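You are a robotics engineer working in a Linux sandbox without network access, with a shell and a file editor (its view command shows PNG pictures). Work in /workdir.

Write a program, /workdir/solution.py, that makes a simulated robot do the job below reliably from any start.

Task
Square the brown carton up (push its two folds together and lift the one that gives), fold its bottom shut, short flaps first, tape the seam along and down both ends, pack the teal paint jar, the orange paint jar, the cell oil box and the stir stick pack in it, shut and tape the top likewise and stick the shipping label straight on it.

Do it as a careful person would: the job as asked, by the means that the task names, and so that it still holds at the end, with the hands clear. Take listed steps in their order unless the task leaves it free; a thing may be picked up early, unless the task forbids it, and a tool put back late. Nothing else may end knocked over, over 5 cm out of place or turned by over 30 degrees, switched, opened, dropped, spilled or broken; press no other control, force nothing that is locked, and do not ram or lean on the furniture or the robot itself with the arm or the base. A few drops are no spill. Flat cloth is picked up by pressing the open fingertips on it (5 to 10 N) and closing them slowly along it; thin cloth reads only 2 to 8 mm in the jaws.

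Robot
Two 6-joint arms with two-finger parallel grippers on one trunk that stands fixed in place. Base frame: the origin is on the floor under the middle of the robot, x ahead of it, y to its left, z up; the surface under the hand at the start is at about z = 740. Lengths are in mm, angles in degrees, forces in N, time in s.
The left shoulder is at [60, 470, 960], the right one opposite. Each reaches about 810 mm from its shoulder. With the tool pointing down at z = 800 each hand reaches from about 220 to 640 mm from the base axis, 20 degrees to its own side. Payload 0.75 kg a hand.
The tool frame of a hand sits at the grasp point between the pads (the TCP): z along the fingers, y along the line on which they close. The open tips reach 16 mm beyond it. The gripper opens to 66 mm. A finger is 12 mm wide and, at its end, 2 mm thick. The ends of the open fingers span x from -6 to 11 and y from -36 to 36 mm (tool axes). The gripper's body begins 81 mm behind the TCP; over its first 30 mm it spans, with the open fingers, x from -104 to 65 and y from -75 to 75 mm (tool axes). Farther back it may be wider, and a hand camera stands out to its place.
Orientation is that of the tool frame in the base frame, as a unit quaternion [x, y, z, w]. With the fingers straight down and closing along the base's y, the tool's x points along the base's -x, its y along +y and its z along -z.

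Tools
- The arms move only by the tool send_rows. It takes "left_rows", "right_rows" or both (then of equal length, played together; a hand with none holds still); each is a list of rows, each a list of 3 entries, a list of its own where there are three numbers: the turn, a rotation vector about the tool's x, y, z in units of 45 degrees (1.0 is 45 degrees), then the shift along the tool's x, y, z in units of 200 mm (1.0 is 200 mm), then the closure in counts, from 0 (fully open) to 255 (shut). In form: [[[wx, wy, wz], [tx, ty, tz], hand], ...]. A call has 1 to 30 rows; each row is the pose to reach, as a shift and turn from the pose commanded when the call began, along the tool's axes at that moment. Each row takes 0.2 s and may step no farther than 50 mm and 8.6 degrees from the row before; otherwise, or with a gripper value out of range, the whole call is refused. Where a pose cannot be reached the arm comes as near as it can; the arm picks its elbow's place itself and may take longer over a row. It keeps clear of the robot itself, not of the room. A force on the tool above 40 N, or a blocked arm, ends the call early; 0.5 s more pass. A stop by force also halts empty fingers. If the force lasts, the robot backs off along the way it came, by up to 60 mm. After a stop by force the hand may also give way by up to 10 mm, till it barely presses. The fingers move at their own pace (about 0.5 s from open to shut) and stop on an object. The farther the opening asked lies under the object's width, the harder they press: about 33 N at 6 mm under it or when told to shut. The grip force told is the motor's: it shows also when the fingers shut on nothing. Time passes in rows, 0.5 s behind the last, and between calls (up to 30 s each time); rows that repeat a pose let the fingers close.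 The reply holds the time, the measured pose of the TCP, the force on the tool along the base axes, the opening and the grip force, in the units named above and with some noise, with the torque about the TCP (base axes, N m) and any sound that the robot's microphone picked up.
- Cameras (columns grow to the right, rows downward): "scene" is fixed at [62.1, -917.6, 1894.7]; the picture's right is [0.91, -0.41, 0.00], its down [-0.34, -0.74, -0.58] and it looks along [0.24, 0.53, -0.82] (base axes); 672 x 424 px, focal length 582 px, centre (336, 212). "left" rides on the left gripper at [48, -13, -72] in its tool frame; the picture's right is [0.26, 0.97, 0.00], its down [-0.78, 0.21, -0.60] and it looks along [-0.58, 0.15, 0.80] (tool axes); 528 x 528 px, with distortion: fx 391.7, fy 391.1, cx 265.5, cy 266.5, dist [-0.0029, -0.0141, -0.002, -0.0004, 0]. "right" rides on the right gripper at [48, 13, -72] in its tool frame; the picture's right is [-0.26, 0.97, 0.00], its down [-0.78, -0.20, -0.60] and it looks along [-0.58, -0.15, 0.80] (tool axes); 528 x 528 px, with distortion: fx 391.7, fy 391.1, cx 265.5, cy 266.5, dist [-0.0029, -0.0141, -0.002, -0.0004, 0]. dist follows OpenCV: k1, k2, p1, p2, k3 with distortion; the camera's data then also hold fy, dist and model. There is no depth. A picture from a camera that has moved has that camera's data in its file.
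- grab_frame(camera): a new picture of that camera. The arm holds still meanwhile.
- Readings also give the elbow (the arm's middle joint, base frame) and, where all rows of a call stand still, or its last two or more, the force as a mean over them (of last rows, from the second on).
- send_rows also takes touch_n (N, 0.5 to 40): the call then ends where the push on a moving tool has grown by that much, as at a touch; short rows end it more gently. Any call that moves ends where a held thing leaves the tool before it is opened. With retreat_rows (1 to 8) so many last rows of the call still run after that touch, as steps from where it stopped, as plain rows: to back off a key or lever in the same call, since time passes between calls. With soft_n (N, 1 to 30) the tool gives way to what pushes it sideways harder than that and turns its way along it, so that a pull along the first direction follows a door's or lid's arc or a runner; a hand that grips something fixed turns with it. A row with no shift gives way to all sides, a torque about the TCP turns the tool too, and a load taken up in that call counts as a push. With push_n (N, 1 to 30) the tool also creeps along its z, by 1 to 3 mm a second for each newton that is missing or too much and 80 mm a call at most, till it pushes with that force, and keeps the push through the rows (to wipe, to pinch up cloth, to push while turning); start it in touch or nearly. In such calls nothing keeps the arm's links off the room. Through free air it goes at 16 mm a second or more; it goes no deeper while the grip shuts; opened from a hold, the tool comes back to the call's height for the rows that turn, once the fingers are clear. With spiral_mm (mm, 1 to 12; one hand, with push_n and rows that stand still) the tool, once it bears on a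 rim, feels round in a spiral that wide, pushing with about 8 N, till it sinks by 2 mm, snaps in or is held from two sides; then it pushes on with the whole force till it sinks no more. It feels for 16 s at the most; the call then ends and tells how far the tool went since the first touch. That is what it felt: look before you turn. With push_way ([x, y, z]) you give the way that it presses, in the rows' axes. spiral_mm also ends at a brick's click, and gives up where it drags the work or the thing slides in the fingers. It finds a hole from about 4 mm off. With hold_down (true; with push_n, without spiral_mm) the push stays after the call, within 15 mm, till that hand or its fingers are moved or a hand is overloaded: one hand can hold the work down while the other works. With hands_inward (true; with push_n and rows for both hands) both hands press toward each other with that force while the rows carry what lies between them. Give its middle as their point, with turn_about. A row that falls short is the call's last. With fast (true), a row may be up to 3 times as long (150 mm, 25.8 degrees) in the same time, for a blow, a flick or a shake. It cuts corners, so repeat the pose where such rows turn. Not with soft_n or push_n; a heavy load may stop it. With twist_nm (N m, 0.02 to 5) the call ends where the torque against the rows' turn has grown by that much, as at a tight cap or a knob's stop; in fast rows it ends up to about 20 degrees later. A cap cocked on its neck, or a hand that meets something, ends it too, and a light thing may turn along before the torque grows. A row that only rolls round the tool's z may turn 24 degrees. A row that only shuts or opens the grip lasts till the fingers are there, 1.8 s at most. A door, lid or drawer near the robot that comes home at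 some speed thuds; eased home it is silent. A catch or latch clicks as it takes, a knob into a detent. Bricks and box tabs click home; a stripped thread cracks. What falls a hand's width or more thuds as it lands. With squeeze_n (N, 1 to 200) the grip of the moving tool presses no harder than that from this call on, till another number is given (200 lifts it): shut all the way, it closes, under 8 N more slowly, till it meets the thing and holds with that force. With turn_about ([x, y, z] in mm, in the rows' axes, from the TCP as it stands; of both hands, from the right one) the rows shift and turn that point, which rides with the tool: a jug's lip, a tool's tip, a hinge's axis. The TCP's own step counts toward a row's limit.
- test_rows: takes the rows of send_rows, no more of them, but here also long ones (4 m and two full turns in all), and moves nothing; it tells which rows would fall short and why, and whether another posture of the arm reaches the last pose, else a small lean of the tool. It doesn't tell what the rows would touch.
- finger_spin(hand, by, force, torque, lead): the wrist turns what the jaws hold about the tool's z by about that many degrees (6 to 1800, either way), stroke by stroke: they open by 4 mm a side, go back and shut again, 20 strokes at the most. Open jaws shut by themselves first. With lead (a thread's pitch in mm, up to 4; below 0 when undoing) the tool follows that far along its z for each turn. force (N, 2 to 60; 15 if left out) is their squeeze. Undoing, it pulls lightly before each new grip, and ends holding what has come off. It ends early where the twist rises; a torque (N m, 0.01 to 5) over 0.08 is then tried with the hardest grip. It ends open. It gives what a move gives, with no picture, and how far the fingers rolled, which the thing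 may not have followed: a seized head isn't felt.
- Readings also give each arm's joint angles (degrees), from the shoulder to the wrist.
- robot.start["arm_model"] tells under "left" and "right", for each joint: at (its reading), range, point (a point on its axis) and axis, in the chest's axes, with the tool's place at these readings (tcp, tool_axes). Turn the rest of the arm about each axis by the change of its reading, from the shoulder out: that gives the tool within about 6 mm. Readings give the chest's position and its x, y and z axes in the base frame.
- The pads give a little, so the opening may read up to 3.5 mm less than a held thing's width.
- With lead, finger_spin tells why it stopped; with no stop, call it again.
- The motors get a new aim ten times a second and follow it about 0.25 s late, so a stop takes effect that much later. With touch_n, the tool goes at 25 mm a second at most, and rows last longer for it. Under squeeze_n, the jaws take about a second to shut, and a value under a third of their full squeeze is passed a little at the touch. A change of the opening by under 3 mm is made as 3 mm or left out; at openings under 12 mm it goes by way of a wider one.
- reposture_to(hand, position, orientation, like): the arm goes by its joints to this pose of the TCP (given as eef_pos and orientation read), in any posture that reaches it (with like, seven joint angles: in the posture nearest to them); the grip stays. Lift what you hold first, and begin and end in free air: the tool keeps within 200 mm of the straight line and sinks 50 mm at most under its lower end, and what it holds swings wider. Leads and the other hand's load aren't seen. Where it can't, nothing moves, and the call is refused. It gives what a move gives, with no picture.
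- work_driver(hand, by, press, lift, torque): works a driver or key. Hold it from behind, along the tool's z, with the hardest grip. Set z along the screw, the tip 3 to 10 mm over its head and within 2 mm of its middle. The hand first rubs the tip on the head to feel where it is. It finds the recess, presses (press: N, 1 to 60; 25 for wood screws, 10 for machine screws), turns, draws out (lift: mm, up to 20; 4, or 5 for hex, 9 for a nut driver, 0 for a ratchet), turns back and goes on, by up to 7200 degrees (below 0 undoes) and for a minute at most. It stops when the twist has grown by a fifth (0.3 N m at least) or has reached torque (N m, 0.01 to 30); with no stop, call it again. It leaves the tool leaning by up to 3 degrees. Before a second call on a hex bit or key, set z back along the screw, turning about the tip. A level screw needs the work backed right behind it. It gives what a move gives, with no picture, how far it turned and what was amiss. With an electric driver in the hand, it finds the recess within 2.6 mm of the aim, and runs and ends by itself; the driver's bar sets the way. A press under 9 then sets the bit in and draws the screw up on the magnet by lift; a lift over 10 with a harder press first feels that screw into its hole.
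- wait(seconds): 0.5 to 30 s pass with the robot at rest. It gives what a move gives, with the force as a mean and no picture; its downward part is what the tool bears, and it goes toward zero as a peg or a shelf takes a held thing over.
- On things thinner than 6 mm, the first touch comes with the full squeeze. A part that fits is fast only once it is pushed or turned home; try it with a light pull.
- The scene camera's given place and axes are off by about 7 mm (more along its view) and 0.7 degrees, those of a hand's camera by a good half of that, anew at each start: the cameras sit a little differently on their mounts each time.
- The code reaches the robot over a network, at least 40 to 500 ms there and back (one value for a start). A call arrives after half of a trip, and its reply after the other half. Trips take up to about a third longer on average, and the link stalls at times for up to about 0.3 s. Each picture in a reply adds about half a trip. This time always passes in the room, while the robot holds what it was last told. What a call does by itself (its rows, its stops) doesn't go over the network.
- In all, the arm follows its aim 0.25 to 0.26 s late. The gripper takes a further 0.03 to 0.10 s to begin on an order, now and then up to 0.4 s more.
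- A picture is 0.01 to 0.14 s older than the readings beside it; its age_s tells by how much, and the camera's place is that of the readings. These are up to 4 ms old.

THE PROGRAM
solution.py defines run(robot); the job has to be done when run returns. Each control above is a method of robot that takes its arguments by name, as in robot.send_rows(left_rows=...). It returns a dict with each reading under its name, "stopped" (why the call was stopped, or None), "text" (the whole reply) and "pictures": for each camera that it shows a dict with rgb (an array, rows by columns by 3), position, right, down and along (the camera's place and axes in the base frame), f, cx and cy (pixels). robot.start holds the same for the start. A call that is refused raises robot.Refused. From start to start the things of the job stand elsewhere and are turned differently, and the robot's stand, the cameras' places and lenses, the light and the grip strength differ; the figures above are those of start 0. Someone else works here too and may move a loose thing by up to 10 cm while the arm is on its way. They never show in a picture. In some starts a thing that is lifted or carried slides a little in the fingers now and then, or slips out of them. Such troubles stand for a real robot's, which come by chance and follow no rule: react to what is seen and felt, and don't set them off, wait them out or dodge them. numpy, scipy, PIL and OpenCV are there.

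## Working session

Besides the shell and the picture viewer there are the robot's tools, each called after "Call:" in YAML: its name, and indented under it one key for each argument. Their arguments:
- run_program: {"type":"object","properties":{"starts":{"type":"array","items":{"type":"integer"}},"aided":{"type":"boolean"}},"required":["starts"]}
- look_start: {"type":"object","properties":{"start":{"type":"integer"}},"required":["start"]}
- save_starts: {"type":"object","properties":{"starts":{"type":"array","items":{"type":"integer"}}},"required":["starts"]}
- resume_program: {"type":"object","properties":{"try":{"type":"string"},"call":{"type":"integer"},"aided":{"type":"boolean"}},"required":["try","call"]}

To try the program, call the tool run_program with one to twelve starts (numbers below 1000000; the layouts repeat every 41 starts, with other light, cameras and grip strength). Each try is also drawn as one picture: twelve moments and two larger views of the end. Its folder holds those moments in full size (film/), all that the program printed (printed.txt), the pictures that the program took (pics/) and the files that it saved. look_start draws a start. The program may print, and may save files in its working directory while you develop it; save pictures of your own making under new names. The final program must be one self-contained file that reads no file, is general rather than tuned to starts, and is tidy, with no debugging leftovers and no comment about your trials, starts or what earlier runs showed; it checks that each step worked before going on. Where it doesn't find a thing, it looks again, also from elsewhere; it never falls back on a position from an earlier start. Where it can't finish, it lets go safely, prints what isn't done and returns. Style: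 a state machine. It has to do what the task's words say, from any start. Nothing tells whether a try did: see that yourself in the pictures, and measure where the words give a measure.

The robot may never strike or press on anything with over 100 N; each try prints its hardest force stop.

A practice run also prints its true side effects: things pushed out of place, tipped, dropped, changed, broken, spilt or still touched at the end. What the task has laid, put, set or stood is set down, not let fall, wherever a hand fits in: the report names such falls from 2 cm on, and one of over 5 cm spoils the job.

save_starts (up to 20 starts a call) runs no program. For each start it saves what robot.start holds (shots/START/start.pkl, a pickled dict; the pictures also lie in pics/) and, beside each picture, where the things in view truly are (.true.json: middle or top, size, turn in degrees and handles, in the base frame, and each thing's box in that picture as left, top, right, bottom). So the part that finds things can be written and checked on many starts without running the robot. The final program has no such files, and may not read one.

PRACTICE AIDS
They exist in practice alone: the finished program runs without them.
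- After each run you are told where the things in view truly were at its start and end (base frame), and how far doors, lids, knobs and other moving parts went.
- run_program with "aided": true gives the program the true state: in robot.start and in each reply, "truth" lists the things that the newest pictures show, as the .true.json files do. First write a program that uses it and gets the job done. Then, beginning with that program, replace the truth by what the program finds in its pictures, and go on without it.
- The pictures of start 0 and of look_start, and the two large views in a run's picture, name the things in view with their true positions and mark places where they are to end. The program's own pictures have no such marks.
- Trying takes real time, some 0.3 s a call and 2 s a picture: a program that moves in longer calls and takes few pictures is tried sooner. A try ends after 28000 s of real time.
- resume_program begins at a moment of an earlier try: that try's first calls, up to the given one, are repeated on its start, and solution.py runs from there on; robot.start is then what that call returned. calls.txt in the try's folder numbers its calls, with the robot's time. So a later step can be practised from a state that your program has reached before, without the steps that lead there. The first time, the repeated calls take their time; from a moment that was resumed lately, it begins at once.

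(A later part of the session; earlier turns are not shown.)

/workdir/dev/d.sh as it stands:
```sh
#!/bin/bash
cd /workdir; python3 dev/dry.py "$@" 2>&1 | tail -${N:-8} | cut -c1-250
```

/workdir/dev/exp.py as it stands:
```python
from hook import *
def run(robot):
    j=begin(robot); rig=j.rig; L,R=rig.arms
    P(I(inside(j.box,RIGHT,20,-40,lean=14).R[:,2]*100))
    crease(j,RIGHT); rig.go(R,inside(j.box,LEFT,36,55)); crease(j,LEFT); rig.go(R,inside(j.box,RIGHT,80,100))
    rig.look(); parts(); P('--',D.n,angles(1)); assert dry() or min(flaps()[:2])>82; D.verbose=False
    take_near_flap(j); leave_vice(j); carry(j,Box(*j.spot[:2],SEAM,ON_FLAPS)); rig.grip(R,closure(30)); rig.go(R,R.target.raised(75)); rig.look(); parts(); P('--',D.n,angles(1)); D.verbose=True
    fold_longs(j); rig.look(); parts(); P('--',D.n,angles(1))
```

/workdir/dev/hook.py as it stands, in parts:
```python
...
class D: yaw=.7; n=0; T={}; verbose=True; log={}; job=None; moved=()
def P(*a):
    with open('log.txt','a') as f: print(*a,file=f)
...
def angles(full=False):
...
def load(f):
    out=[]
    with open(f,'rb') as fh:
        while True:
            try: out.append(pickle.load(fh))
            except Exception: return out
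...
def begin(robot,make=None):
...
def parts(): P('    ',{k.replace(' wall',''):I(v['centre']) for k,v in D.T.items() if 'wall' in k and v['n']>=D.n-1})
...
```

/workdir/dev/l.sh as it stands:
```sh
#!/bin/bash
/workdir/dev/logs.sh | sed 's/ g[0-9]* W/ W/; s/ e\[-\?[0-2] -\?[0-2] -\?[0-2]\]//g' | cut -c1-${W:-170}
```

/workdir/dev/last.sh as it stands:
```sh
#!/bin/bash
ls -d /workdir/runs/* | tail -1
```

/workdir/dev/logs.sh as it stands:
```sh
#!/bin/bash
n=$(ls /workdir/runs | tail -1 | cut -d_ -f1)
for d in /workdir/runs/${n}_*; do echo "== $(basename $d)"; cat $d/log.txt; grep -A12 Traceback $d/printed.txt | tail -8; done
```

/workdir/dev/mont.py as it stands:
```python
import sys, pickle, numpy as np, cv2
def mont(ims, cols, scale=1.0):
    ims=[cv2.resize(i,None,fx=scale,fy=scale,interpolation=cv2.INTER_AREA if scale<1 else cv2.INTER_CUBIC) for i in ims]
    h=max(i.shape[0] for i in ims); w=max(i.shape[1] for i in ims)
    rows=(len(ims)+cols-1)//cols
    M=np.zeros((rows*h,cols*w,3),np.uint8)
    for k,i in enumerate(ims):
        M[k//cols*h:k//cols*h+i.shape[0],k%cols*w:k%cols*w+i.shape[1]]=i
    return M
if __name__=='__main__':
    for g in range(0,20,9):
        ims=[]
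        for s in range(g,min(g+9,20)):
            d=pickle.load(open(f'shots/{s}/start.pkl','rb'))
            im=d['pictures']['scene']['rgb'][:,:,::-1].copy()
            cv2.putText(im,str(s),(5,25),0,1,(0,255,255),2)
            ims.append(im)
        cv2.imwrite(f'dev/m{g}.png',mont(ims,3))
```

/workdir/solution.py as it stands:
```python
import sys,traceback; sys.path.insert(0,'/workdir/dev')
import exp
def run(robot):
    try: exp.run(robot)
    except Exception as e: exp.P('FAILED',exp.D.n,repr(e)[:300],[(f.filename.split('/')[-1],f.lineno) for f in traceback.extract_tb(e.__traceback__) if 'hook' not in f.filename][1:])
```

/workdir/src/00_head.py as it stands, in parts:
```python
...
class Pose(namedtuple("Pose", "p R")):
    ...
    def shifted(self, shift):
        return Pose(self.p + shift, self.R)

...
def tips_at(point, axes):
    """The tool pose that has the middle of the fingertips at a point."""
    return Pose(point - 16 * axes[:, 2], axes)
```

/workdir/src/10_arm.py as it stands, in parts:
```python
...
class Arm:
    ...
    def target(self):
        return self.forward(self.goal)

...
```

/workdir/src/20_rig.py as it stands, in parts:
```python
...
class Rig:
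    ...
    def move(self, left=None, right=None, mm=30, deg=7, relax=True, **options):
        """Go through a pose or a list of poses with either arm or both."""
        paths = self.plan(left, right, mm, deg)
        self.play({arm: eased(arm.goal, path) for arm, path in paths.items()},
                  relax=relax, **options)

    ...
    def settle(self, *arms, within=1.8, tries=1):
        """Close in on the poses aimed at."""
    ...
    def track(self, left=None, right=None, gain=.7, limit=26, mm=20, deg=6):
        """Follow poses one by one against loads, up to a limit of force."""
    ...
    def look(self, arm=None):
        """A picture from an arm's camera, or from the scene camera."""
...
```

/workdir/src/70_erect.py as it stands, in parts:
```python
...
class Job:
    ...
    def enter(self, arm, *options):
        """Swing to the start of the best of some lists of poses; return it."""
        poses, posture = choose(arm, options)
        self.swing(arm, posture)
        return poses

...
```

```bash
cd /workdir && dev/l.sh
```

```text
== 071_start7
resumed from /workdir/runs/070_start7/states.bin 140 dist 0.5
[19 -22 -96]
#141 r [369 -268 924] e[-1 5 5] F[7 4 5] W92 B:56,80,0,-4
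#142 r [370 -273 904] e[0 2 3] F[-5 -4 2] W91 B:56,105,0,-4
#143 r [371 -279 890] F[1 2 7] W90 B:56,126,0,-4
#144 r [370 -287 880] F[3 4 6] W88 B:56,141,0,-4
#145 r [370 -292 877] e[-2 4 -1] F[5 8 -1] W86 B:56,144,0,-4
#146 r [372 -301 878] F[6 9 0] W86 B:56,151,0,-4
#147 r [371 -305 877] F[5 9 0] W86 B:56,156,0,-4
#148 r [367 -254 974] F[0 0 -5] W87 B:56,108,0,-4
#149 r [358 -137 974] F[-6 -7 -3] W87 B:56,106,0,-4
#150 r [358 -136 921] F[0 0 7] W87 B:79,99,0,-4
#151 r [360 -134 909] e[2 -1 7] F[4 3 5] W87 B:107,89,0,-4
#152 r [360 -129 892] e[3 -2 2] F[1 0 10] W87 B:143,85,0,-4
#153 r [358 -124 879] e[2 -5 -2] F[-4 -9 3] W92 B:150,85,0,-4
#154 r [357 -115 875] e[1 -3 -3] F[-4 -10 1] W92 B:163,85,0,-4
#155 r [357 -110 874] e[2 -4 -3] F[-4 -12 2] W92 B:167,85,0,-4
#156 r [360 -105 875] e[5 -5 -2] F[-5 -16 0] W92 B:166,85,0,-4
#157 r [357 -154 974] e[-3 0 0] F[1 1 -5] W92 B:92,85,0,-4
#158 r [364 -229 1019] F[6 6 1] W92 B:92,85,0,-4
     {'left': '[336 -102 866]', 'back': '[424 -197 866]', 'right': '[360 -315 866]'}
-- 159 W92 B:92,85,0,-4 in[349 -212 911 -84]
     {'left': '[284 -72 866]', 'back': '[417 -59 866]', 'right': '[469 -176 866]'}
-- 174 W87 B:92,85,0,-4 in[374 -122 911 -29]
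#175 r [301 -217 1027] F[5 3 3] W87 B:92,85,0,-4
#177 l [420 -11 1028] F[-6 9 -3] W87 B:92,85,0,-4
#178 l [415 -22 964] F[0 -1 4] g0 r [308 -208 963] F[1 0 4] W87 B:92,85,0,-4
#179 l [405 -38 968] F[-6 10 -2] g0 r [317 -194 969] F[-6 -4 -2] W87 B:92,85,0,-4
#180 l [406 -46 968] e[8 4 1] F[-6 11 0] g0 r [323 -182 967] F[-6 -6 -2] W87 B:92,85,3,0
#181 l [406 -52 964] e[14 9 3] F[-3 14 2] g0 r [328 -170 959] F[-9 -8 0] W88 B:92,85,9,11
#182 l [408 -59 958] e[21 11 6] F[-2 16 5] g0 r [335 -160 953] F[-9 -11 4] W88 B:92,86,21,24
#183 l [399 -71 950] e[16 6 7] F[3 9 5] g0 r [341 -152 946] e[2 1 3] F[-8 -9 5] W89 B:92,87,41,47
#184 l [360 -96 931] e[-19 -13 -1] F[0 5 4] g0 r [346 -144 937] e[3 3 5] F[-5 -8 8] W90 B:92,89,62,84
#185 l [356 -99 923] e[-22 -13 1] F[1 1 10] g0 r [348 -142 929] e[4 2 7] F[-2 -6 14] W90 B:92,91,80,90
#186 l [358 -97 922] e[-20 -11 10] F[-3 7 16] g0 r [350 -140 929] e[5 3 16] F[-6 -8 28] W90 B:95,93,80,90
#187 l [386 -70 1022] F[1 -2 -5] g0 r [336 -161 1022] F[0 0 -6] W90 B:92,86,41,47
     {'left': '[295 -55 866]', 'back': '[426 -50 866]', 'right': '[473 -172 866]'}
-- 188 W90 B:92,86,41,47 T:0,0,1,- in[384 -114 911 -33]
```

```bash
cd /workdir; cat runs/052_start7/solution.py; grep -n "def takegun" -A75 dev/lib.py
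```

```text
import sys; sys.path.insert(0,'/workdir/dev')
from lib import *
def run(robot):
    b=Bot(robot); X=V(1,0,0); Y=V(0,1,0)
    c,T,N=seam(b,150)
    R=aim(az(T)+180-50,36); L=lambda z,n,s=10:(tip(c+T*s+N*n+UP*(178+z),R),R)
    b.go(left=L(80,0)); b.go(left=L(70,-22))
    track(b,left=[L(z,n) for z,n in ((55,-22),(42,-20),(30,-16),(18,-10),(8,-5),(0,0),(-5,0),(-7,0))],fmax=24)
    b.verbose=False
    b.look('scene'); c,T,N=seam(b,150); S=c-T*108.75+UP*178.8
    K=lambda *a: tapepose(b,S,T,*a)
    b.go(right=K(-40,-45,93,0)); track(b,right=[K(-30,-45,93,0)]*2); b.look('scene'); tapelog(b,S,T)
    r,G=true_roller(b); p,Rr=b.pose('right'); b.mem['off']=r-p-Rr@b.mem['grip'].T@b.mem['roller']; P(b.mem['off'])
    def run_(*keys):
        for k in keys: track(b,right=[K(*k)],fmax=35,mm=6,deg=2.5); b.look('scene'); tapelog(b,S,T)
    run_((-22,-45,93,0),(-12,-45,93,2),(-12,-45,93,7),(-12,-30,93,7),(-12,-15,93,7),(-12,-2,93,7),(-10,6,80,7),(-5,11,65,7),(5,12,50,7),(25,12,48,7),(45,12,48,7))
    b.wait(.5); b.look('left')
142:def takegun(b,hd,y,dip=55,fw=40,roll=180,dz=-2):
143-    gx=Rz(y)@V(1,0,0); R=aim(y,dip,roll); p=hd+gx*fw+UP*dz
144-    for d in (0,3,-3,6,-6,9,-9,12,-12,15,-15):
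145-        R=aim(y+d,dip,roll); br=branches('right',[(p+UP*110,R),(p,R)])
146-        if br and br[0][0]>3: break
147-    P('!  gun yaw offset',d)
148-    enter(b,'right',[(p+UP*110,R),(p,R)]); b.look('right')
149-    b.reach('right',p+UP*25,R); b.look('right'); track(b,right=[(p+UP*10,R),(p,R)]); b.grip('right',255)
150-    b.mem['roller']=V(236-fw,-35,-dz); b.mem['grip']=aim(0,dip-20,roll); b.mem['gunhome']=(p,R)
151-    b.by('right',(0,0,110),mm=15)
152-def true_roller(b):
153-    "true roller middle and gun axes from the truth's centre, handle and tilt"
154-    t=b.T['red tape gun']; hd=V(*t['handles'][0]); c=V(*t['centre']); d=unit(c-hd)
155-    G0=b.pose('right')[1]@b.mem['grip'].T
156-    gz=unit(G0[:,2]-d*(d@G0[:,2])); G=frame(gz,d)@Rz(-10.2)
157-    return hd+G@V(236,-35,0),G
158-def gunlog(b):
159-    r,G=true_roller(b); p,R=b.pose('right'); G0=R@b.mem['grip'].T; t=b.T['red tape gun']
160-    P('     roller',r.round(),'off',(r-p-G0@b.mem['roller']).round(),'turn',rv(G0.T@G).round(1),'tilt',t['tilt'],'age',b.n-t['n'])
161-def dense(poses,mm=25,deg=6):
162-    out=[poses[0][:2]]
163-    for p,R,*_ in poses[1:]:
164-        p0,R0=out[-1]; v=rv(R0.T@R); n=max(1,int(np.ceil(max(np.linalg.norm(p-p0)/mm,np.linalg.norm(v)/deg))))
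165-        out+=[(p0+(p-p0)*k/n,R0@mat(v*k/n)) for k in range(1,n+1)]
166-    return out
167-def branches(h,poses):
168-    "[(margin, joint path)] for each wrist branch that can follow the poses"
169-    D=dense(poses); res=[]
170-    for q in ik(h,*D[0]):
171-        Q=[q]
172-        for p,R in D[1:]:
173-            s=ik(h,p,R)
174-            if not s: Q=None; break
175-            q=min(s,key=lambda x:np.abs(x-Q[-1]).sum())
176-            if np.abs(q-Q[-1]).max()>45: Q=None; break
177-            Q.append(q)
178-        if Q: Q=np.array(Q); res.append((min((Q-LO).min(),(HI-Q).min()),Q))
179-    return sorted(res,key=lambda r:-r[0])
180-def qmove(b,h,q1,**kw):
181-    q0=min(ik(h,*b.cmd[h]),key=lambda q:np.abs(q-b.q(h)).sum()); n=int(np.abs(q1-q0).max()/4)+1
182-    path=[fk(h,q0+(q1-q0)*k/n) for k in range(1,n+1)]
183-    P('   qmove',h,q0.round(),q1.round(),'low %.0f'%min(p[2] for p,R in path))
184-    if h=='right' and 'roller' in b.mem: P('!  roller path',[(p+R@b.mem['grip'].T@b.mem['roller']).round().astype(int).tolist() for p,R in path[::max(1,n//5)]])
185-    ok=b.go(**{h:path},**kw)
186-    if np.abs(b.q(h)-q1).max()>15: P('   WRONG BRANCH',b.q(h))
187-    return ok
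188-def enter(b,h,*options):
189-    "joint move to the first pose of the option with the best joint margin"
190-    c=[(m,i,Q) for i,o in enumerate(options) for m,Q in branches(h,o)]
191-    if not c: raise RuntimeError(f'{h}: no branch')
192-    m,i,Q=max(c,key=lambda x:min(x[0],15)-.02*np.abs(x[2][0]-b.q(h)).sum())
193-    P('   enter',h,'option',i,'margin %.0f'%m,Q.min(0).round(),Q.max(0).round())
194-    qmove(b,h,Q[0]); return options[i]
195-def parts(b): P('    ',{k.replace(' wall',''):[int(x) for x in v['centre']] for k,v in b.T.items() if 'wall' in k and v['n']==b.n})
196-def showq(h,poses):
197-    for p,R,*_ in poses: P('!',p.round(),[q.round() for q in ik(h,p,R)])
198-
199-def corners(x,y,z): return [(a,b,c) for a in x for b in y for c in z]
200-BODY=np.array(corners((-22,22),(-75,0,75),(-111,-81))+corners((-104,),(-25,25),(-130,-81))+corners((65,),(-28,28),(-111,-81))+corners((-32,32),(-42,42),(-140,-180,-220)),float)
201-def clear(h,q):
202-    e,w,p,R,_=chain(h,q)
203-    pts=np.vstack([p+BODY@R.T,[e+(w-e)*t-UP*32 for t in (0,.5,.75,1)]])
204-    dx,dz=pts[:,0]-197,pts[:,2]-835
205-    plat=np.where((dx>0)&(dz>0),np.hypot(dx,dz),np.maximum(dx,dz))
206-    tab=pts[:,2]-740
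207-    return min((round(plat.min()),'platform'),(round(tab.min()),'table'))
208-def flap(b,name):
209-    "pivot, direction along wall (outward of the tube end), inward normal of a flap"
210-    t=b.T[name+' flap']; pv=V(*t['pivot']); ax=unit(V(*t['axis'])); d=V(*t['centre'])-pv; d=unit(d-ax*(d@ax))
211-    d0=rot(ax,-t['now'])@d
212-    return pv,d0,np.cross(ax,d0),ax
213-def near(h,p,R,q):
214-    s=ik(h,p,R)
215-    if not s: raise RuntimeError(f'{h} cannot reach {p}')
216-    return min(s,key=lambda x:np.abs(x-q).sum())
217-def push(b,h):
```

```bash
cd /workdir && sed -n 225,268p dev/lib.py; cat runs/052_start7/log.txt | cut -c1-200 | tail -42; python3 - <<'E'
import json
for t in json.load(open('/workdir/shots/7/pics/000_scene.true.json'))['things']:
    if 'gun' in t['name'] or 'tape' in t['name']: print(t)
E
```

```text
        goal={h:near(h,*W[h][min(i,len(W[h])-1)][:2],b.q(h)) for h in live}
        v=b.verbose; b.verbose=False
        ok=b.go(**{h:fk(h,goal[h]+off[h]) for h in live},mm=mm,deg=deg); b.verbose=v
        o=f'#{b.n}'
        for h in list(live):
            off[h]=off[h]+gain*(goal[h]-b.q(h))
            o+=f" {h[0]} e{(b.pose(h)[0]-fk(h,goal[h])[0]).round().astype(int)} F{b.F(h).round().astype(int)}"
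            if np.linalg.norm(b.F(h))>fmax: live.remove(h)
        if v: P(o,b.angles(),(b.r['stopped'] or '')[:60])
        if not ok or not live: return False
        if each and each(i): break
    return True
def box(b):
    "centre on the table, across (to the far side) and along (to the left) of a standing carton"
    t=b.T['inside']; ey=-Rz(t['yaw'])@V(1,0,0)
    if ey[1]<0: ey=-ey
    return V(*t['top'][:2],740),np.cross(ey,UP),ey
def az(v): return np.degrees(np.arctan2(v[1],v[0]))
def longpinch(B,h,side,a,zh,r=58,inset=14,lean=25,flip=1):
    "pose pinching the long flap on side (+1 far) at the hand's end, flap folded by a"
    c,ex,ey=B; e=-ey if h=='left' else ey; t=np.radians(a); n=-side*ex
    d=np.cos(t)*UP+np.sin(t)*n; z=np.cos(np.radians(lean))*e-np.sin(np.radians(lean))*d
    return c+side*77*ex-e*(103-inset)+UP*(zh-740)+r*d,frame(z,x=-flip*d)
def shortpush(B,h,a,zh,s,roll=90):
    c,ex,ey=B; n=-ey if h=='left' else ey; t=np.radians(a)
    R=aim(az(n),np.interp(a,[0,60,140],[45,55,78]),roll); r=np.interp(a,[60,140],[58,50])
    return tip(c-107*n+s*ex+UP*(zh-744)+r*(np.cos(t)*UP+np.sin(t)*n)-4*(np.cos(t)*n-np.sin(t)*UP),R),R
def back(P_,d): return P_[0]-P_[1][:,2]*d,P_[1]
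def longpush(B,h,side,a,zh,r=58,dip=42,roll=0,s=0):
    c,ex,ey=B; t=np.radians(a); n=-side*ex; R=aim(az(-ey if h=='left' else ey)+30,dip,roll)
    return tip(c+side*77*ex+s*ey+UP*(zh-740)+r*(np.cos(t)*UP+np.sin(t)*n)-5*(np.cos(t)*n-np.sin(t)*UP),R),R

def seam(b,t0):
    "centre on the table, travel direction nearest to azimuth t0, and the direction to its right"
    t=b.T['inside']; T=Rz(t['yaw'])@V(1,0,0)
    if T@Rz(t0)@V(1,0,0)<0: T=-T
    return V(*t['top'][:2],740),T,np.cross(T,UP)
def tapepose(b,S,T,s,z,e,lag,n=0):
    "hand pose for the roller at s along and z above the first corner S, gun elevation e, wrist wound on by lag"
    r=S+T*s+UP*z+np.cross(T,UP)*n-b.mem.get('off',0)
    return r-attitude(az(T),e)@b.mem['roller'],attitude(az(T),e+lag)@b.mem['grip']
def tapelog(b,S,T):
    r,G=true_roller(b); p,R=b.pose('right'); G0=R@b.mem['grip'].T; N=np.cross(T,UP); A=np.c_[T,N,UP]
    P('     #%d roller snz'%b.n,(A.T@(r-S)).round(),'e %.0f'%np.degrees(np.arctan2(-G[2,0],-G[:,0]@T)),'turn',rv(G0.T@G).round(1),'F',(A.T@b.F('right')).round(),'gap',b.r['right_finger_gap'],b.angles()[:17],b.angles().split('in')[-1])
resumed from /workdir/runs/051_start7/states.pkl 233 dist 0.8
#234 l p[ 350 -158  984] e[  0   3 -23] F[ 0 -2 -5] g66 W89 B:87,87,52,53 T:-1,-,0,0 in[358,-181,911,-31] 
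#235 l p[ 336 -177  997] e[-3  3  0] F[-9 15 -2] g66 W89 B:87,87,52,53 T:-1,-,0,0 in[358,-181,911,-31] 
#236 l e[ 1 -3  5] F[-3  5  1] W89 B:87,87,52,53 T:-1,-,0,0 in[358,-181,911,-31] 
#237 l e[-2 -3  1] F[ 4 -8  4] W89 B:87,88,52,62 T:-1,-,0,1 in[361,-173,911,-31] 
#238 l e[-2 -2 -4] F[  6 -12   5] W88 B:88,89,56,76 T:-1,-,0,2 in[366,-162,911,-31] 
#239 l e[-3 -2  0] F[  7 -14   5] W88 B:89,89,64,81 T:-1,-,0,4 in[368,-156,911,-30] 
#240 l e[-4 -3  5] F[  6 -13   5] W88 B:89,89,72,85 T:-1,-,-1,5 in[370,-152,911,-30] 
#241 l e[-5 -3 10] F[  6 -12   8] W88 B:89,89,75,87 T:-1,-,-2,8 in[372,-148,911,-30] 
#242 l e[-4 -2 13] F[ 2 -9 11] W88 B:89,89,76,89 T:-1,-,-3,9 in[373,-147,911,-30] 
#243 l e[-4 -3 15] F[-9  8 15] W88 B:89,89,77,89 T:-1,-,-3,8 in[373,-148,911,-30] 
     #248 roller snz [-39.   1. -65.] e 90 turn [-0.5  2.5  2.7] F [-10.  11.  -0.] gap 21.8 W88 B:89,89,77,90 [372,-148,911,-30]
[  7.3  -2.8 -14.6]
     #250 roller snz [-23.  -0. -43.] e 91 turn [-0.5  2.4  2.1] F [-9.  9. -2.] gap 21.8 W88 B:89,89,77,90 [372,-148,911,-30]
     #252 roller snz [-14.  -4. -44.] e 91 turn [-0.5  2.4  2.6] F [-11.  12.   1.] gap 21.8 W88 B:89,89,78,90 [372,-148,911,-30]
     #254 roller snz [-14.  -8. -38.] e 90 turn [-0.4  1.8  8. ] F [ 4. -8. -8.] gap 22.8 W88 B:89,89,78,90 [372,-148,911,-30]
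    heard 255 rip
     #256 roller snz [-14.  -3. -31.] e 91 turn [-0.6  2.2  8.2] F [  3.  -6. -10.] gap 22.8 W88 B:89,89,78,90 [372,-148,911,-30]
    heard 257 rip
     #258 roller snz [-14.  -4. -16.] e 91 turn [-0.5  1.7  9. ] F [  1.  -9. -10.] gap 23.0 W88 B:89,89,78,90 [372,-148,911,-30]
     #260 roller snz [-7.  2.  3.] e 91 turn [-0.6  2.2  8.9] F [ 2. -8. -5.] gap 23.8 W88 B:89,89,78,90 [372,-148,911,-30]
     #262 roller snz [-6.  1.  3.] e 78 turn [-0.5  2.   9.1] F [-13.  10.   4.] gap 23.8 W88 B:90,90,78,90 [372,-148,911,-30]
     #264 roller snz [-5. -3. 11.] e 63 turn [-0.7  2.6  9.2] F [-11.  12.   0.] gap 23.8 W88 B:90,90,78,90 [372,-148,911,-30]
     #266 roller snz [29. -3. 24.] e 53 turn [ 0.3 -1.5  5.8] F [-5.  8.  5.] gap 22.8 W88 B:90,90,78,90 [373,-148,911,-30]
     #268 roller snz [24. -8. 26.] e 50 turn [-0.2  0.8  4.3] F [-9. -2. 11.] gap 22.2 W88 B:90,90,78,90 [373,-148,911,-30]
     #270 roller snz [ 19. -16.  29.] e 47 turn [-0.1  0.5  5.6] F [-18. -12.  14.] gap 22.8 W88 B:90,90,78,90 [372,-148,911,-30]
```

```bash
cd /workdir && ls runs/052_start7 runs/052_start7/film | head -70; cat dev/seq.py dev/pm.py
```

```text
runs/052_start7:
L244_scene.json
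L244_scene.png
L248_scene.json
L248_scene.png
L250_scene.json
L250_scene.png
L252_scene.json
L252_scene.png
L254_scene.json
L254_scene.png
L256_scene.json
L256_scene.png
L258_scene.json
L258_scene.png
L260_scene.json
L260_scene.png
L262_scene.json
L262_scene.png
L264_scene.json
L264_scene.png
L266_scene.json
L266_scene.png
L268_scene.json
L268_scene.png
L270_scene.json
L270_scene.png
L272_left.json
L272_left.png
calls.txt
film
film.png
log.txt
looks.jsonl
moves.jsonl
pics
printed.txt
solution.py
states.pkl

runs/052_start7/film:
00_360s.png
01_399s.png
02_424s.png
03_438s.png
04_440s.png
05_443s.png
06_445s.png
07_448s.png
08_451s.png
09_457s.png
10_459s.png
11_463s.png
#!/usr/bin/env python3
# usage: seq.py x y z half scale [cols] [run] -- crops of all scene looks of the last run round a point
import sys,glob,subprocess; sys.path.insert(0,'/workdir/dev')
from cam import *
a=sys.argv; x,y,z,hw,sc=map(float,a[1:6]); hw=int(hw); cols=int(a[6]) if len(a)>6 else 4
run='/workdir/runs/'+a[7] if len(a)>7 else subprocess.check_output('/workdir/dev/last.sh').decode().strip()
ims=[]
for f in sorted(glob.glob(run+'/L*_scene.png')):
    c=load(f); u,v=proj(c,np.array([[x,y,z]]))[0].astype(int); u=min(max(u,hw),672-hw); v=min(max(v,hw),424-hw)
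    im=zoom(f,u-hw,v-hw,u+hw,v+hw,sc,.8); cv2.putText(im,f.split('/')[-1][1:4],(3,16),0,.55,(0,255,255),2); ims.append(im)
while len(ims)%cols: ims.append(ims[0]*0)
cv2.imwrite('/workdir/dev/a.png',np.vstack([np.hstack(ims[i:i+cols]) for i in range(0,len(ims),cols)]))
#!/usr/bin/env python3
# usage: pm.py out cols scale files...
import sys; sys.path.insert(0,'/workdir/dev')
from mont import *
import os
out,cols,sc=sys.argv[1],int(sys.argv[2]),float(sys.argv[3])
ims=[]
for f in sys.argv[4:]:
    im=cv2.imread(f); cv2.putText(im,os.path.basename(f)[:-4],(4,18),0,0.6,(0,255,255),2); ims.append(im)
cv2.imwrite(out,mont(ims,cols,sc))
```

```bash
cd /workdir && grep -n "def attitude" -A5 dev/lib.py; cat dev/id.py | head; python3 - <<'E'
import json,glob
for f in glob.glob('/workdir/shots/7/pics/*.true.json'):
  for t in json.load(open(f))['things']:
    if 'gun' in t['name'] or 'tape' in t['name']: print(f,t)
E
python3 dev/seq.py 400 -230 950 75 2.2 5 052_start7
```

```text
136:def attitude(t,e):
137-    "gun axes for travel azimuth t and handle elevation e"
138-    t=Rz(t)@V(1,0,0); c,s=np.cos(np.radians(e)),np.sin(np.radians(e))
139-    return np.c_[-c*t-s*UP,-s*t+c*UP,np.cross(UP,t)]
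140-def gunpose(b,roller,G):
141-    return V(*roller)-G@b.mem['roller'],G@b.mem['grip']
import sys; sys.path.insert(0,'/workdir/dev')
from lib import *
np.set_printoptions(precision=2)
for f in sys.argv[1:]:
  A=np.load(f+'/id.npy')
  for h in (0,1):
    for k in (0,1):
        B=A[A[:,0]==h][15*k:15*k+15]; e=B[:,14:20]; t=B[:,20:]
        up=[0,1,2,14]; dn=[8,9]
        print(h,k,'dead',(e[up].mean(0)-e[dn].mean(0))/2,'mid',(e[up].mean(0)+e[dn].mean(0))/2,'fric',(t[up].mean(0)-t[dn].mean(0))/2,'k',np.array([np.polyfit(e[:,j],t[:,j],1)[0]*57.3 for j in range(6)]).round())
```

View /workdir/dev/a.png

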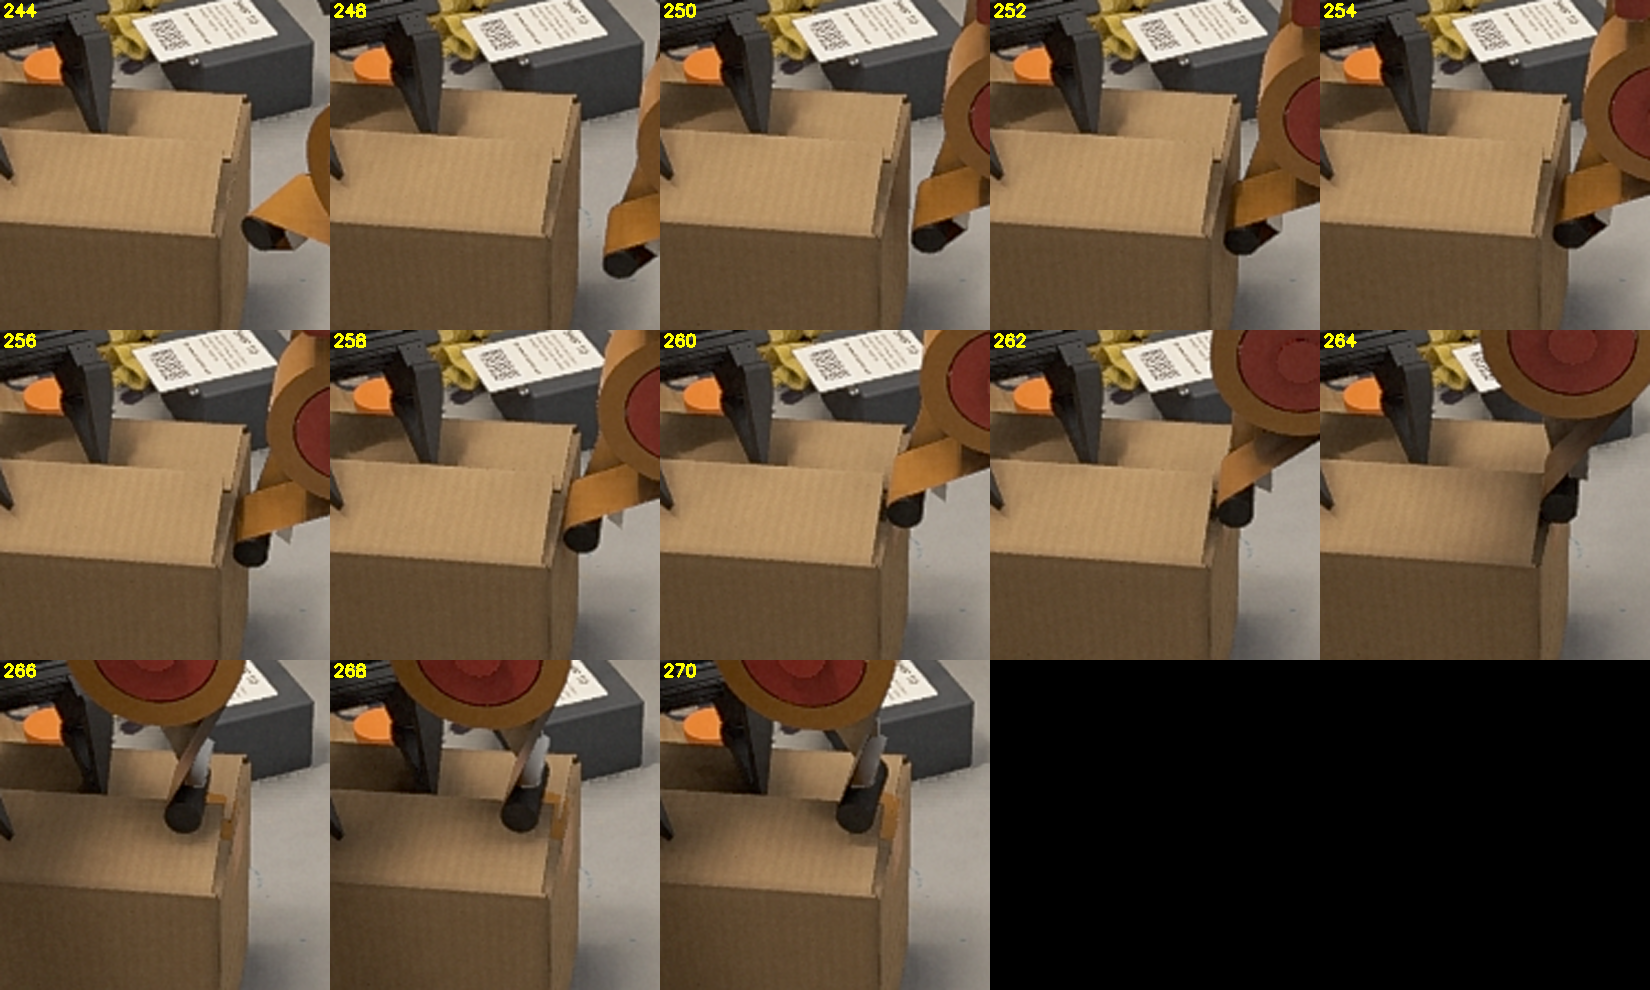

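```bash
cd /workdir && cat > src/74_tape.py <<'E'
def hold_seam(job):
    """Press both long flaps down with the open jaws of the left hand."""
    rig, left, box = job.rig, job.left, job.box
    left.grip = OPEN
    poses = job.enter(left, *[
        [tips_at(box.at(62, 0, h), box.aim(180, dip, roll))
         for h in (85, 55, 42, 30, 18, 8, 3)]
        for roll in (0, 180) for dip in (42, 34)])
    rig.settle(left)
    rig.track(left=poses[1:])
    rig.move(poses[-1], push={left: -9 * UP}, relax=False)


E
cat > dev/exp.py <<'E'
from hook import *
def run(robot):
    j=begin(robot); rig=j.rig; L,R=rig.arms
    rig.go(R,R.target.shifted(-80*j.box.across)); core.see_box(j); hold_seam(j); rig.look(); parts(); P('--',D.n,angles(1)); rig.look(L)
    rig.move(L.target,push={L:-16*UP},relax=False); rig.look()
E
cat dev/core.py; dev/d.sh 071_start7 187
```

```text
"import the src modules as one namespace"
import glob,sys
for _f in sorted(glob.glob('/workdir/src/*.py')): exec(compile(open(_f).read(),_f,'exec'))
np.set_printoptions(precision=1,suppress=True,linewidth=200)
dry end 201
```

Call:
resume_program:
  try: "071_start7"
  call: 187
  aided: true

```text
start 7: the program ran to its end; ended at 377 s after 15 calls; force stops 0; side effects: kit box back bottom is still touched; kit box front bottom is still touched; picture: runs/072_start7/film.png
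truly, at the start (base frame, mm): brown carton middle [393.0, -88.0, 742.0], turned -87.0 degrees; teal paint jar middle [440.0, 258.0, 769.0], turned -91.0 degrees; brown carton inside top [349.0, -90.0, 818.0], turned -87.0 degrees; orange paint jar middle [438.0, 158.0, 769.0], turned -91.0 degrees; cell oil box middle [341.0, 275.0, 766.0], turned -91.0 degrees; stir stick pack middle [339.0, 172.0, 761.0], turned -91.0 degrees; shipping label middle [576.0, 122.0, 815.0], turned -91.0 degrees; order board middle [384.0, 209.0, 744.0], turned -91.0 degrees; brown carton left bottom flap middle [307.0, -62.0, 748.0], turned to 0.0 degrees (shut 90.0, open 0.0); brown carton front bottom flap middle [305.0, -92.0, 742.0], turned to 0.0 degrees (shut 90.0, open 0.0); brown carton left wall middle [392.0, -58.0, 748.0], turned to 2.0 degrees (shut 90.0, open 0.0); brown carton back bottom flap middle [312.0, -242.0, 751.0], turned to 0.0 degrees (shut 90.0, open 0.0); brown carton back wall middle [401.0, -238.0, 751.0], turned to 178.0 degrees (shut 90.0, open 0.0); brown carton left top flap middle [477.0, -53.0, 748.0], turned to 0.0 degrees (shut 90.0, open 0.0); brown carton front top flap middle [482.0, -83.0, 742.0], turned to 0.0 degrees (shut 90.0, open 0.0); brown carton right bottom flap middle [318.0, -272.0, 744.0], turned to -0.0 degrees (shut 90.0, open 0.0)
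truly, at the end (base frame, mm): brown carton middle [340.0, -183.0, 866.0], turned -34.0 degrees; teal paint jar middle [440.0, 258.0, 769.0], turned -91.0 degrees; brown carton inside top [383.0, -119.0, 911.0], turned -34.0 degrees; cell oil box middle [341.0, 275.0, 766.0], turned -91.0 degrees; shipping label middle [576.0, 122.0, 815.0], turned -91.0 degrees; brown carton left bottom flap middle [326.0, -80.0, 911.0], turned to 92.9 degrees (shut 90.0, open 0.0); brown carton left wall middle [294.0, -59.0, 866.0], turned to 90.1 degrees (shut 90.0, open 0.0); brown carton back bottom flap middle [404.0, -86.0, 917.0], turned to 90.4 degrees (shut 90.0, open 0.0); brown carton front bottom flap middle [361.0, -151.0, 917.0], turned to 90.4 degrees (shut 90.0, open 0.0); brown carton back wall middle [425.0, -55.0, 866.0], turned to 89.9 degrees (shut 90.0, open 0.0); brown carton right bottom flap middle [440.0, -157.0, 913.0], turned to 90.5 degrees (shut 90.0, open 0.0); brown carton left top flap middle [294.0, -59.0, 781.0], turned to 0.0 degrees (shut 90.0, open 0.0); brown carton front top flap middle [341.0, -182.0, 778.0], turned to 0.9 degrees (shut 90.0, open 0.0); brown carton right wall middle [472.0, -178.0, 866.0], turned to 90.1 degrees (shut 90.0, open 0.0); brown carton right top flap middle [472.0, -178.0, 782.0], turned to -0.0 degrees (shut 90.0, open 0.0); order board middle [384.0, 209.0, 744.0], turned -91.0 degrees
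truly, parts that move: brown carton left bottom flap turns from 90 (shut) to 0 (open) degrees: 0 at the start, 0 to 167.7 on the way, 92.9 at the end; brown carton front bottom flap turns from 90 (shut) to 0 (open) degrees: 0 at the start, -2.2 to 90.4 on the way, 90.4 at the end; brown carton left wall turns from 90 (shut) to 0 (open) degrees: 2 at the start, 2 to 93 on the way, 90.1 at the end; brown carton back bottom flap turns from 90 (shut) to 0 (open) degrees: 0 at the start, -4.9 to 90.6 on the way, 90.4 at the end; brown carton back wall turns from 90 (shut) to 0 (open) degrees: 178 at the start, 87 to 178 on the way, 89.9 at the end; brown carton left top flap turns from 90 (shut) to 0 (open) degrees: 0 at the start, 0 to 0 on the way, 0 at the end; brown carton front top flap turns from 90 (shut) to 0 (open) degrees: 0 at the start, -1.6 to 1.9 on the way, 0.9 at the end; brown carton right bottom flap turns from 90 (shut) to 0 (open) degrees: -0 at the start, -0 to 156.3 on the way, 90.5 at the end
```

```bash
cd /workdir && dev/l.sh; python3 dev/seq.py 380 -120 920 75 2.6 3
```

```text
== 072_start7
resumed from /workdir/runs/071_start7/states.bin 187 dist 0.9
#188 r [295 -228 1024] F[6 3 1] W90 B:92,86,41,47
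   box [384 -114 911] seam 147 W 90 age 2
#190 l [332 -77 1002] e[0 3 -2] F[0 0 2] W90 B:92,86,41,47
#191 l [332 -81 1004] F[-2 9 -1] W90 B:92,86,41,47
#192 l [331 -81 975] F[0 -1 4] W90 B:92,86,41,47
#193 l [331 -82 965] e[-1 -2 4] F[0 0 5] W90 B:92,86,47,48
#194 l [331 -81 954] e[-1 -1 5] F[1 -2 7] W90 B:92,87,56,56
#195 l [331 -83 942] e[-1 -3 5] F[0 -2 8] W90 B:92,88,67,68
#196 l [333 -83 933] e[0 -3 6] F[0 -3 11] W90 B:92,88,77,78
#197 l [334 -81 927] e[2 -1 5] F[0 -4 12] W90 B:92,89,86,86
#198 l [334 -80 924] F[1 -8 19] W90 B:92,90,90,90
     {'left': '[295 -55 866]', 'back': '[426 -50 866]', 'right': '[474 -172 866]'}
-- 199 W90 B:92,90,90,90 T:0,0,0,1 in[384 -114 911 -33]
#201 l [334 -80 924] F[2 -7 22] W90 B:92,90,90,90Traceback (most recent call last):
  File "/workdir/dev/seq.py", line 9, in <module>
    c=load(f); u,v=proj(c,np.array([[x,y,z]]))[0].astype(int); u=min(max(u,hw),672-hw); v=min(max(v,hw),424-hw)
  File "/workdir/dev/cam.py", line 4, in load
    c=json.load(open(f.replace('.png','.json'))); c={k:(np.array(v) if isinstance(v,list) else v) for k,v in c.items()}
                ~~~~^^^^^^^^^^^^^^^^^^^^^^^^^^^
FileNotFoundError: [Errno 2] No such file or directory: '/workdir/runs/072_start7/L189_scene.json'
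```

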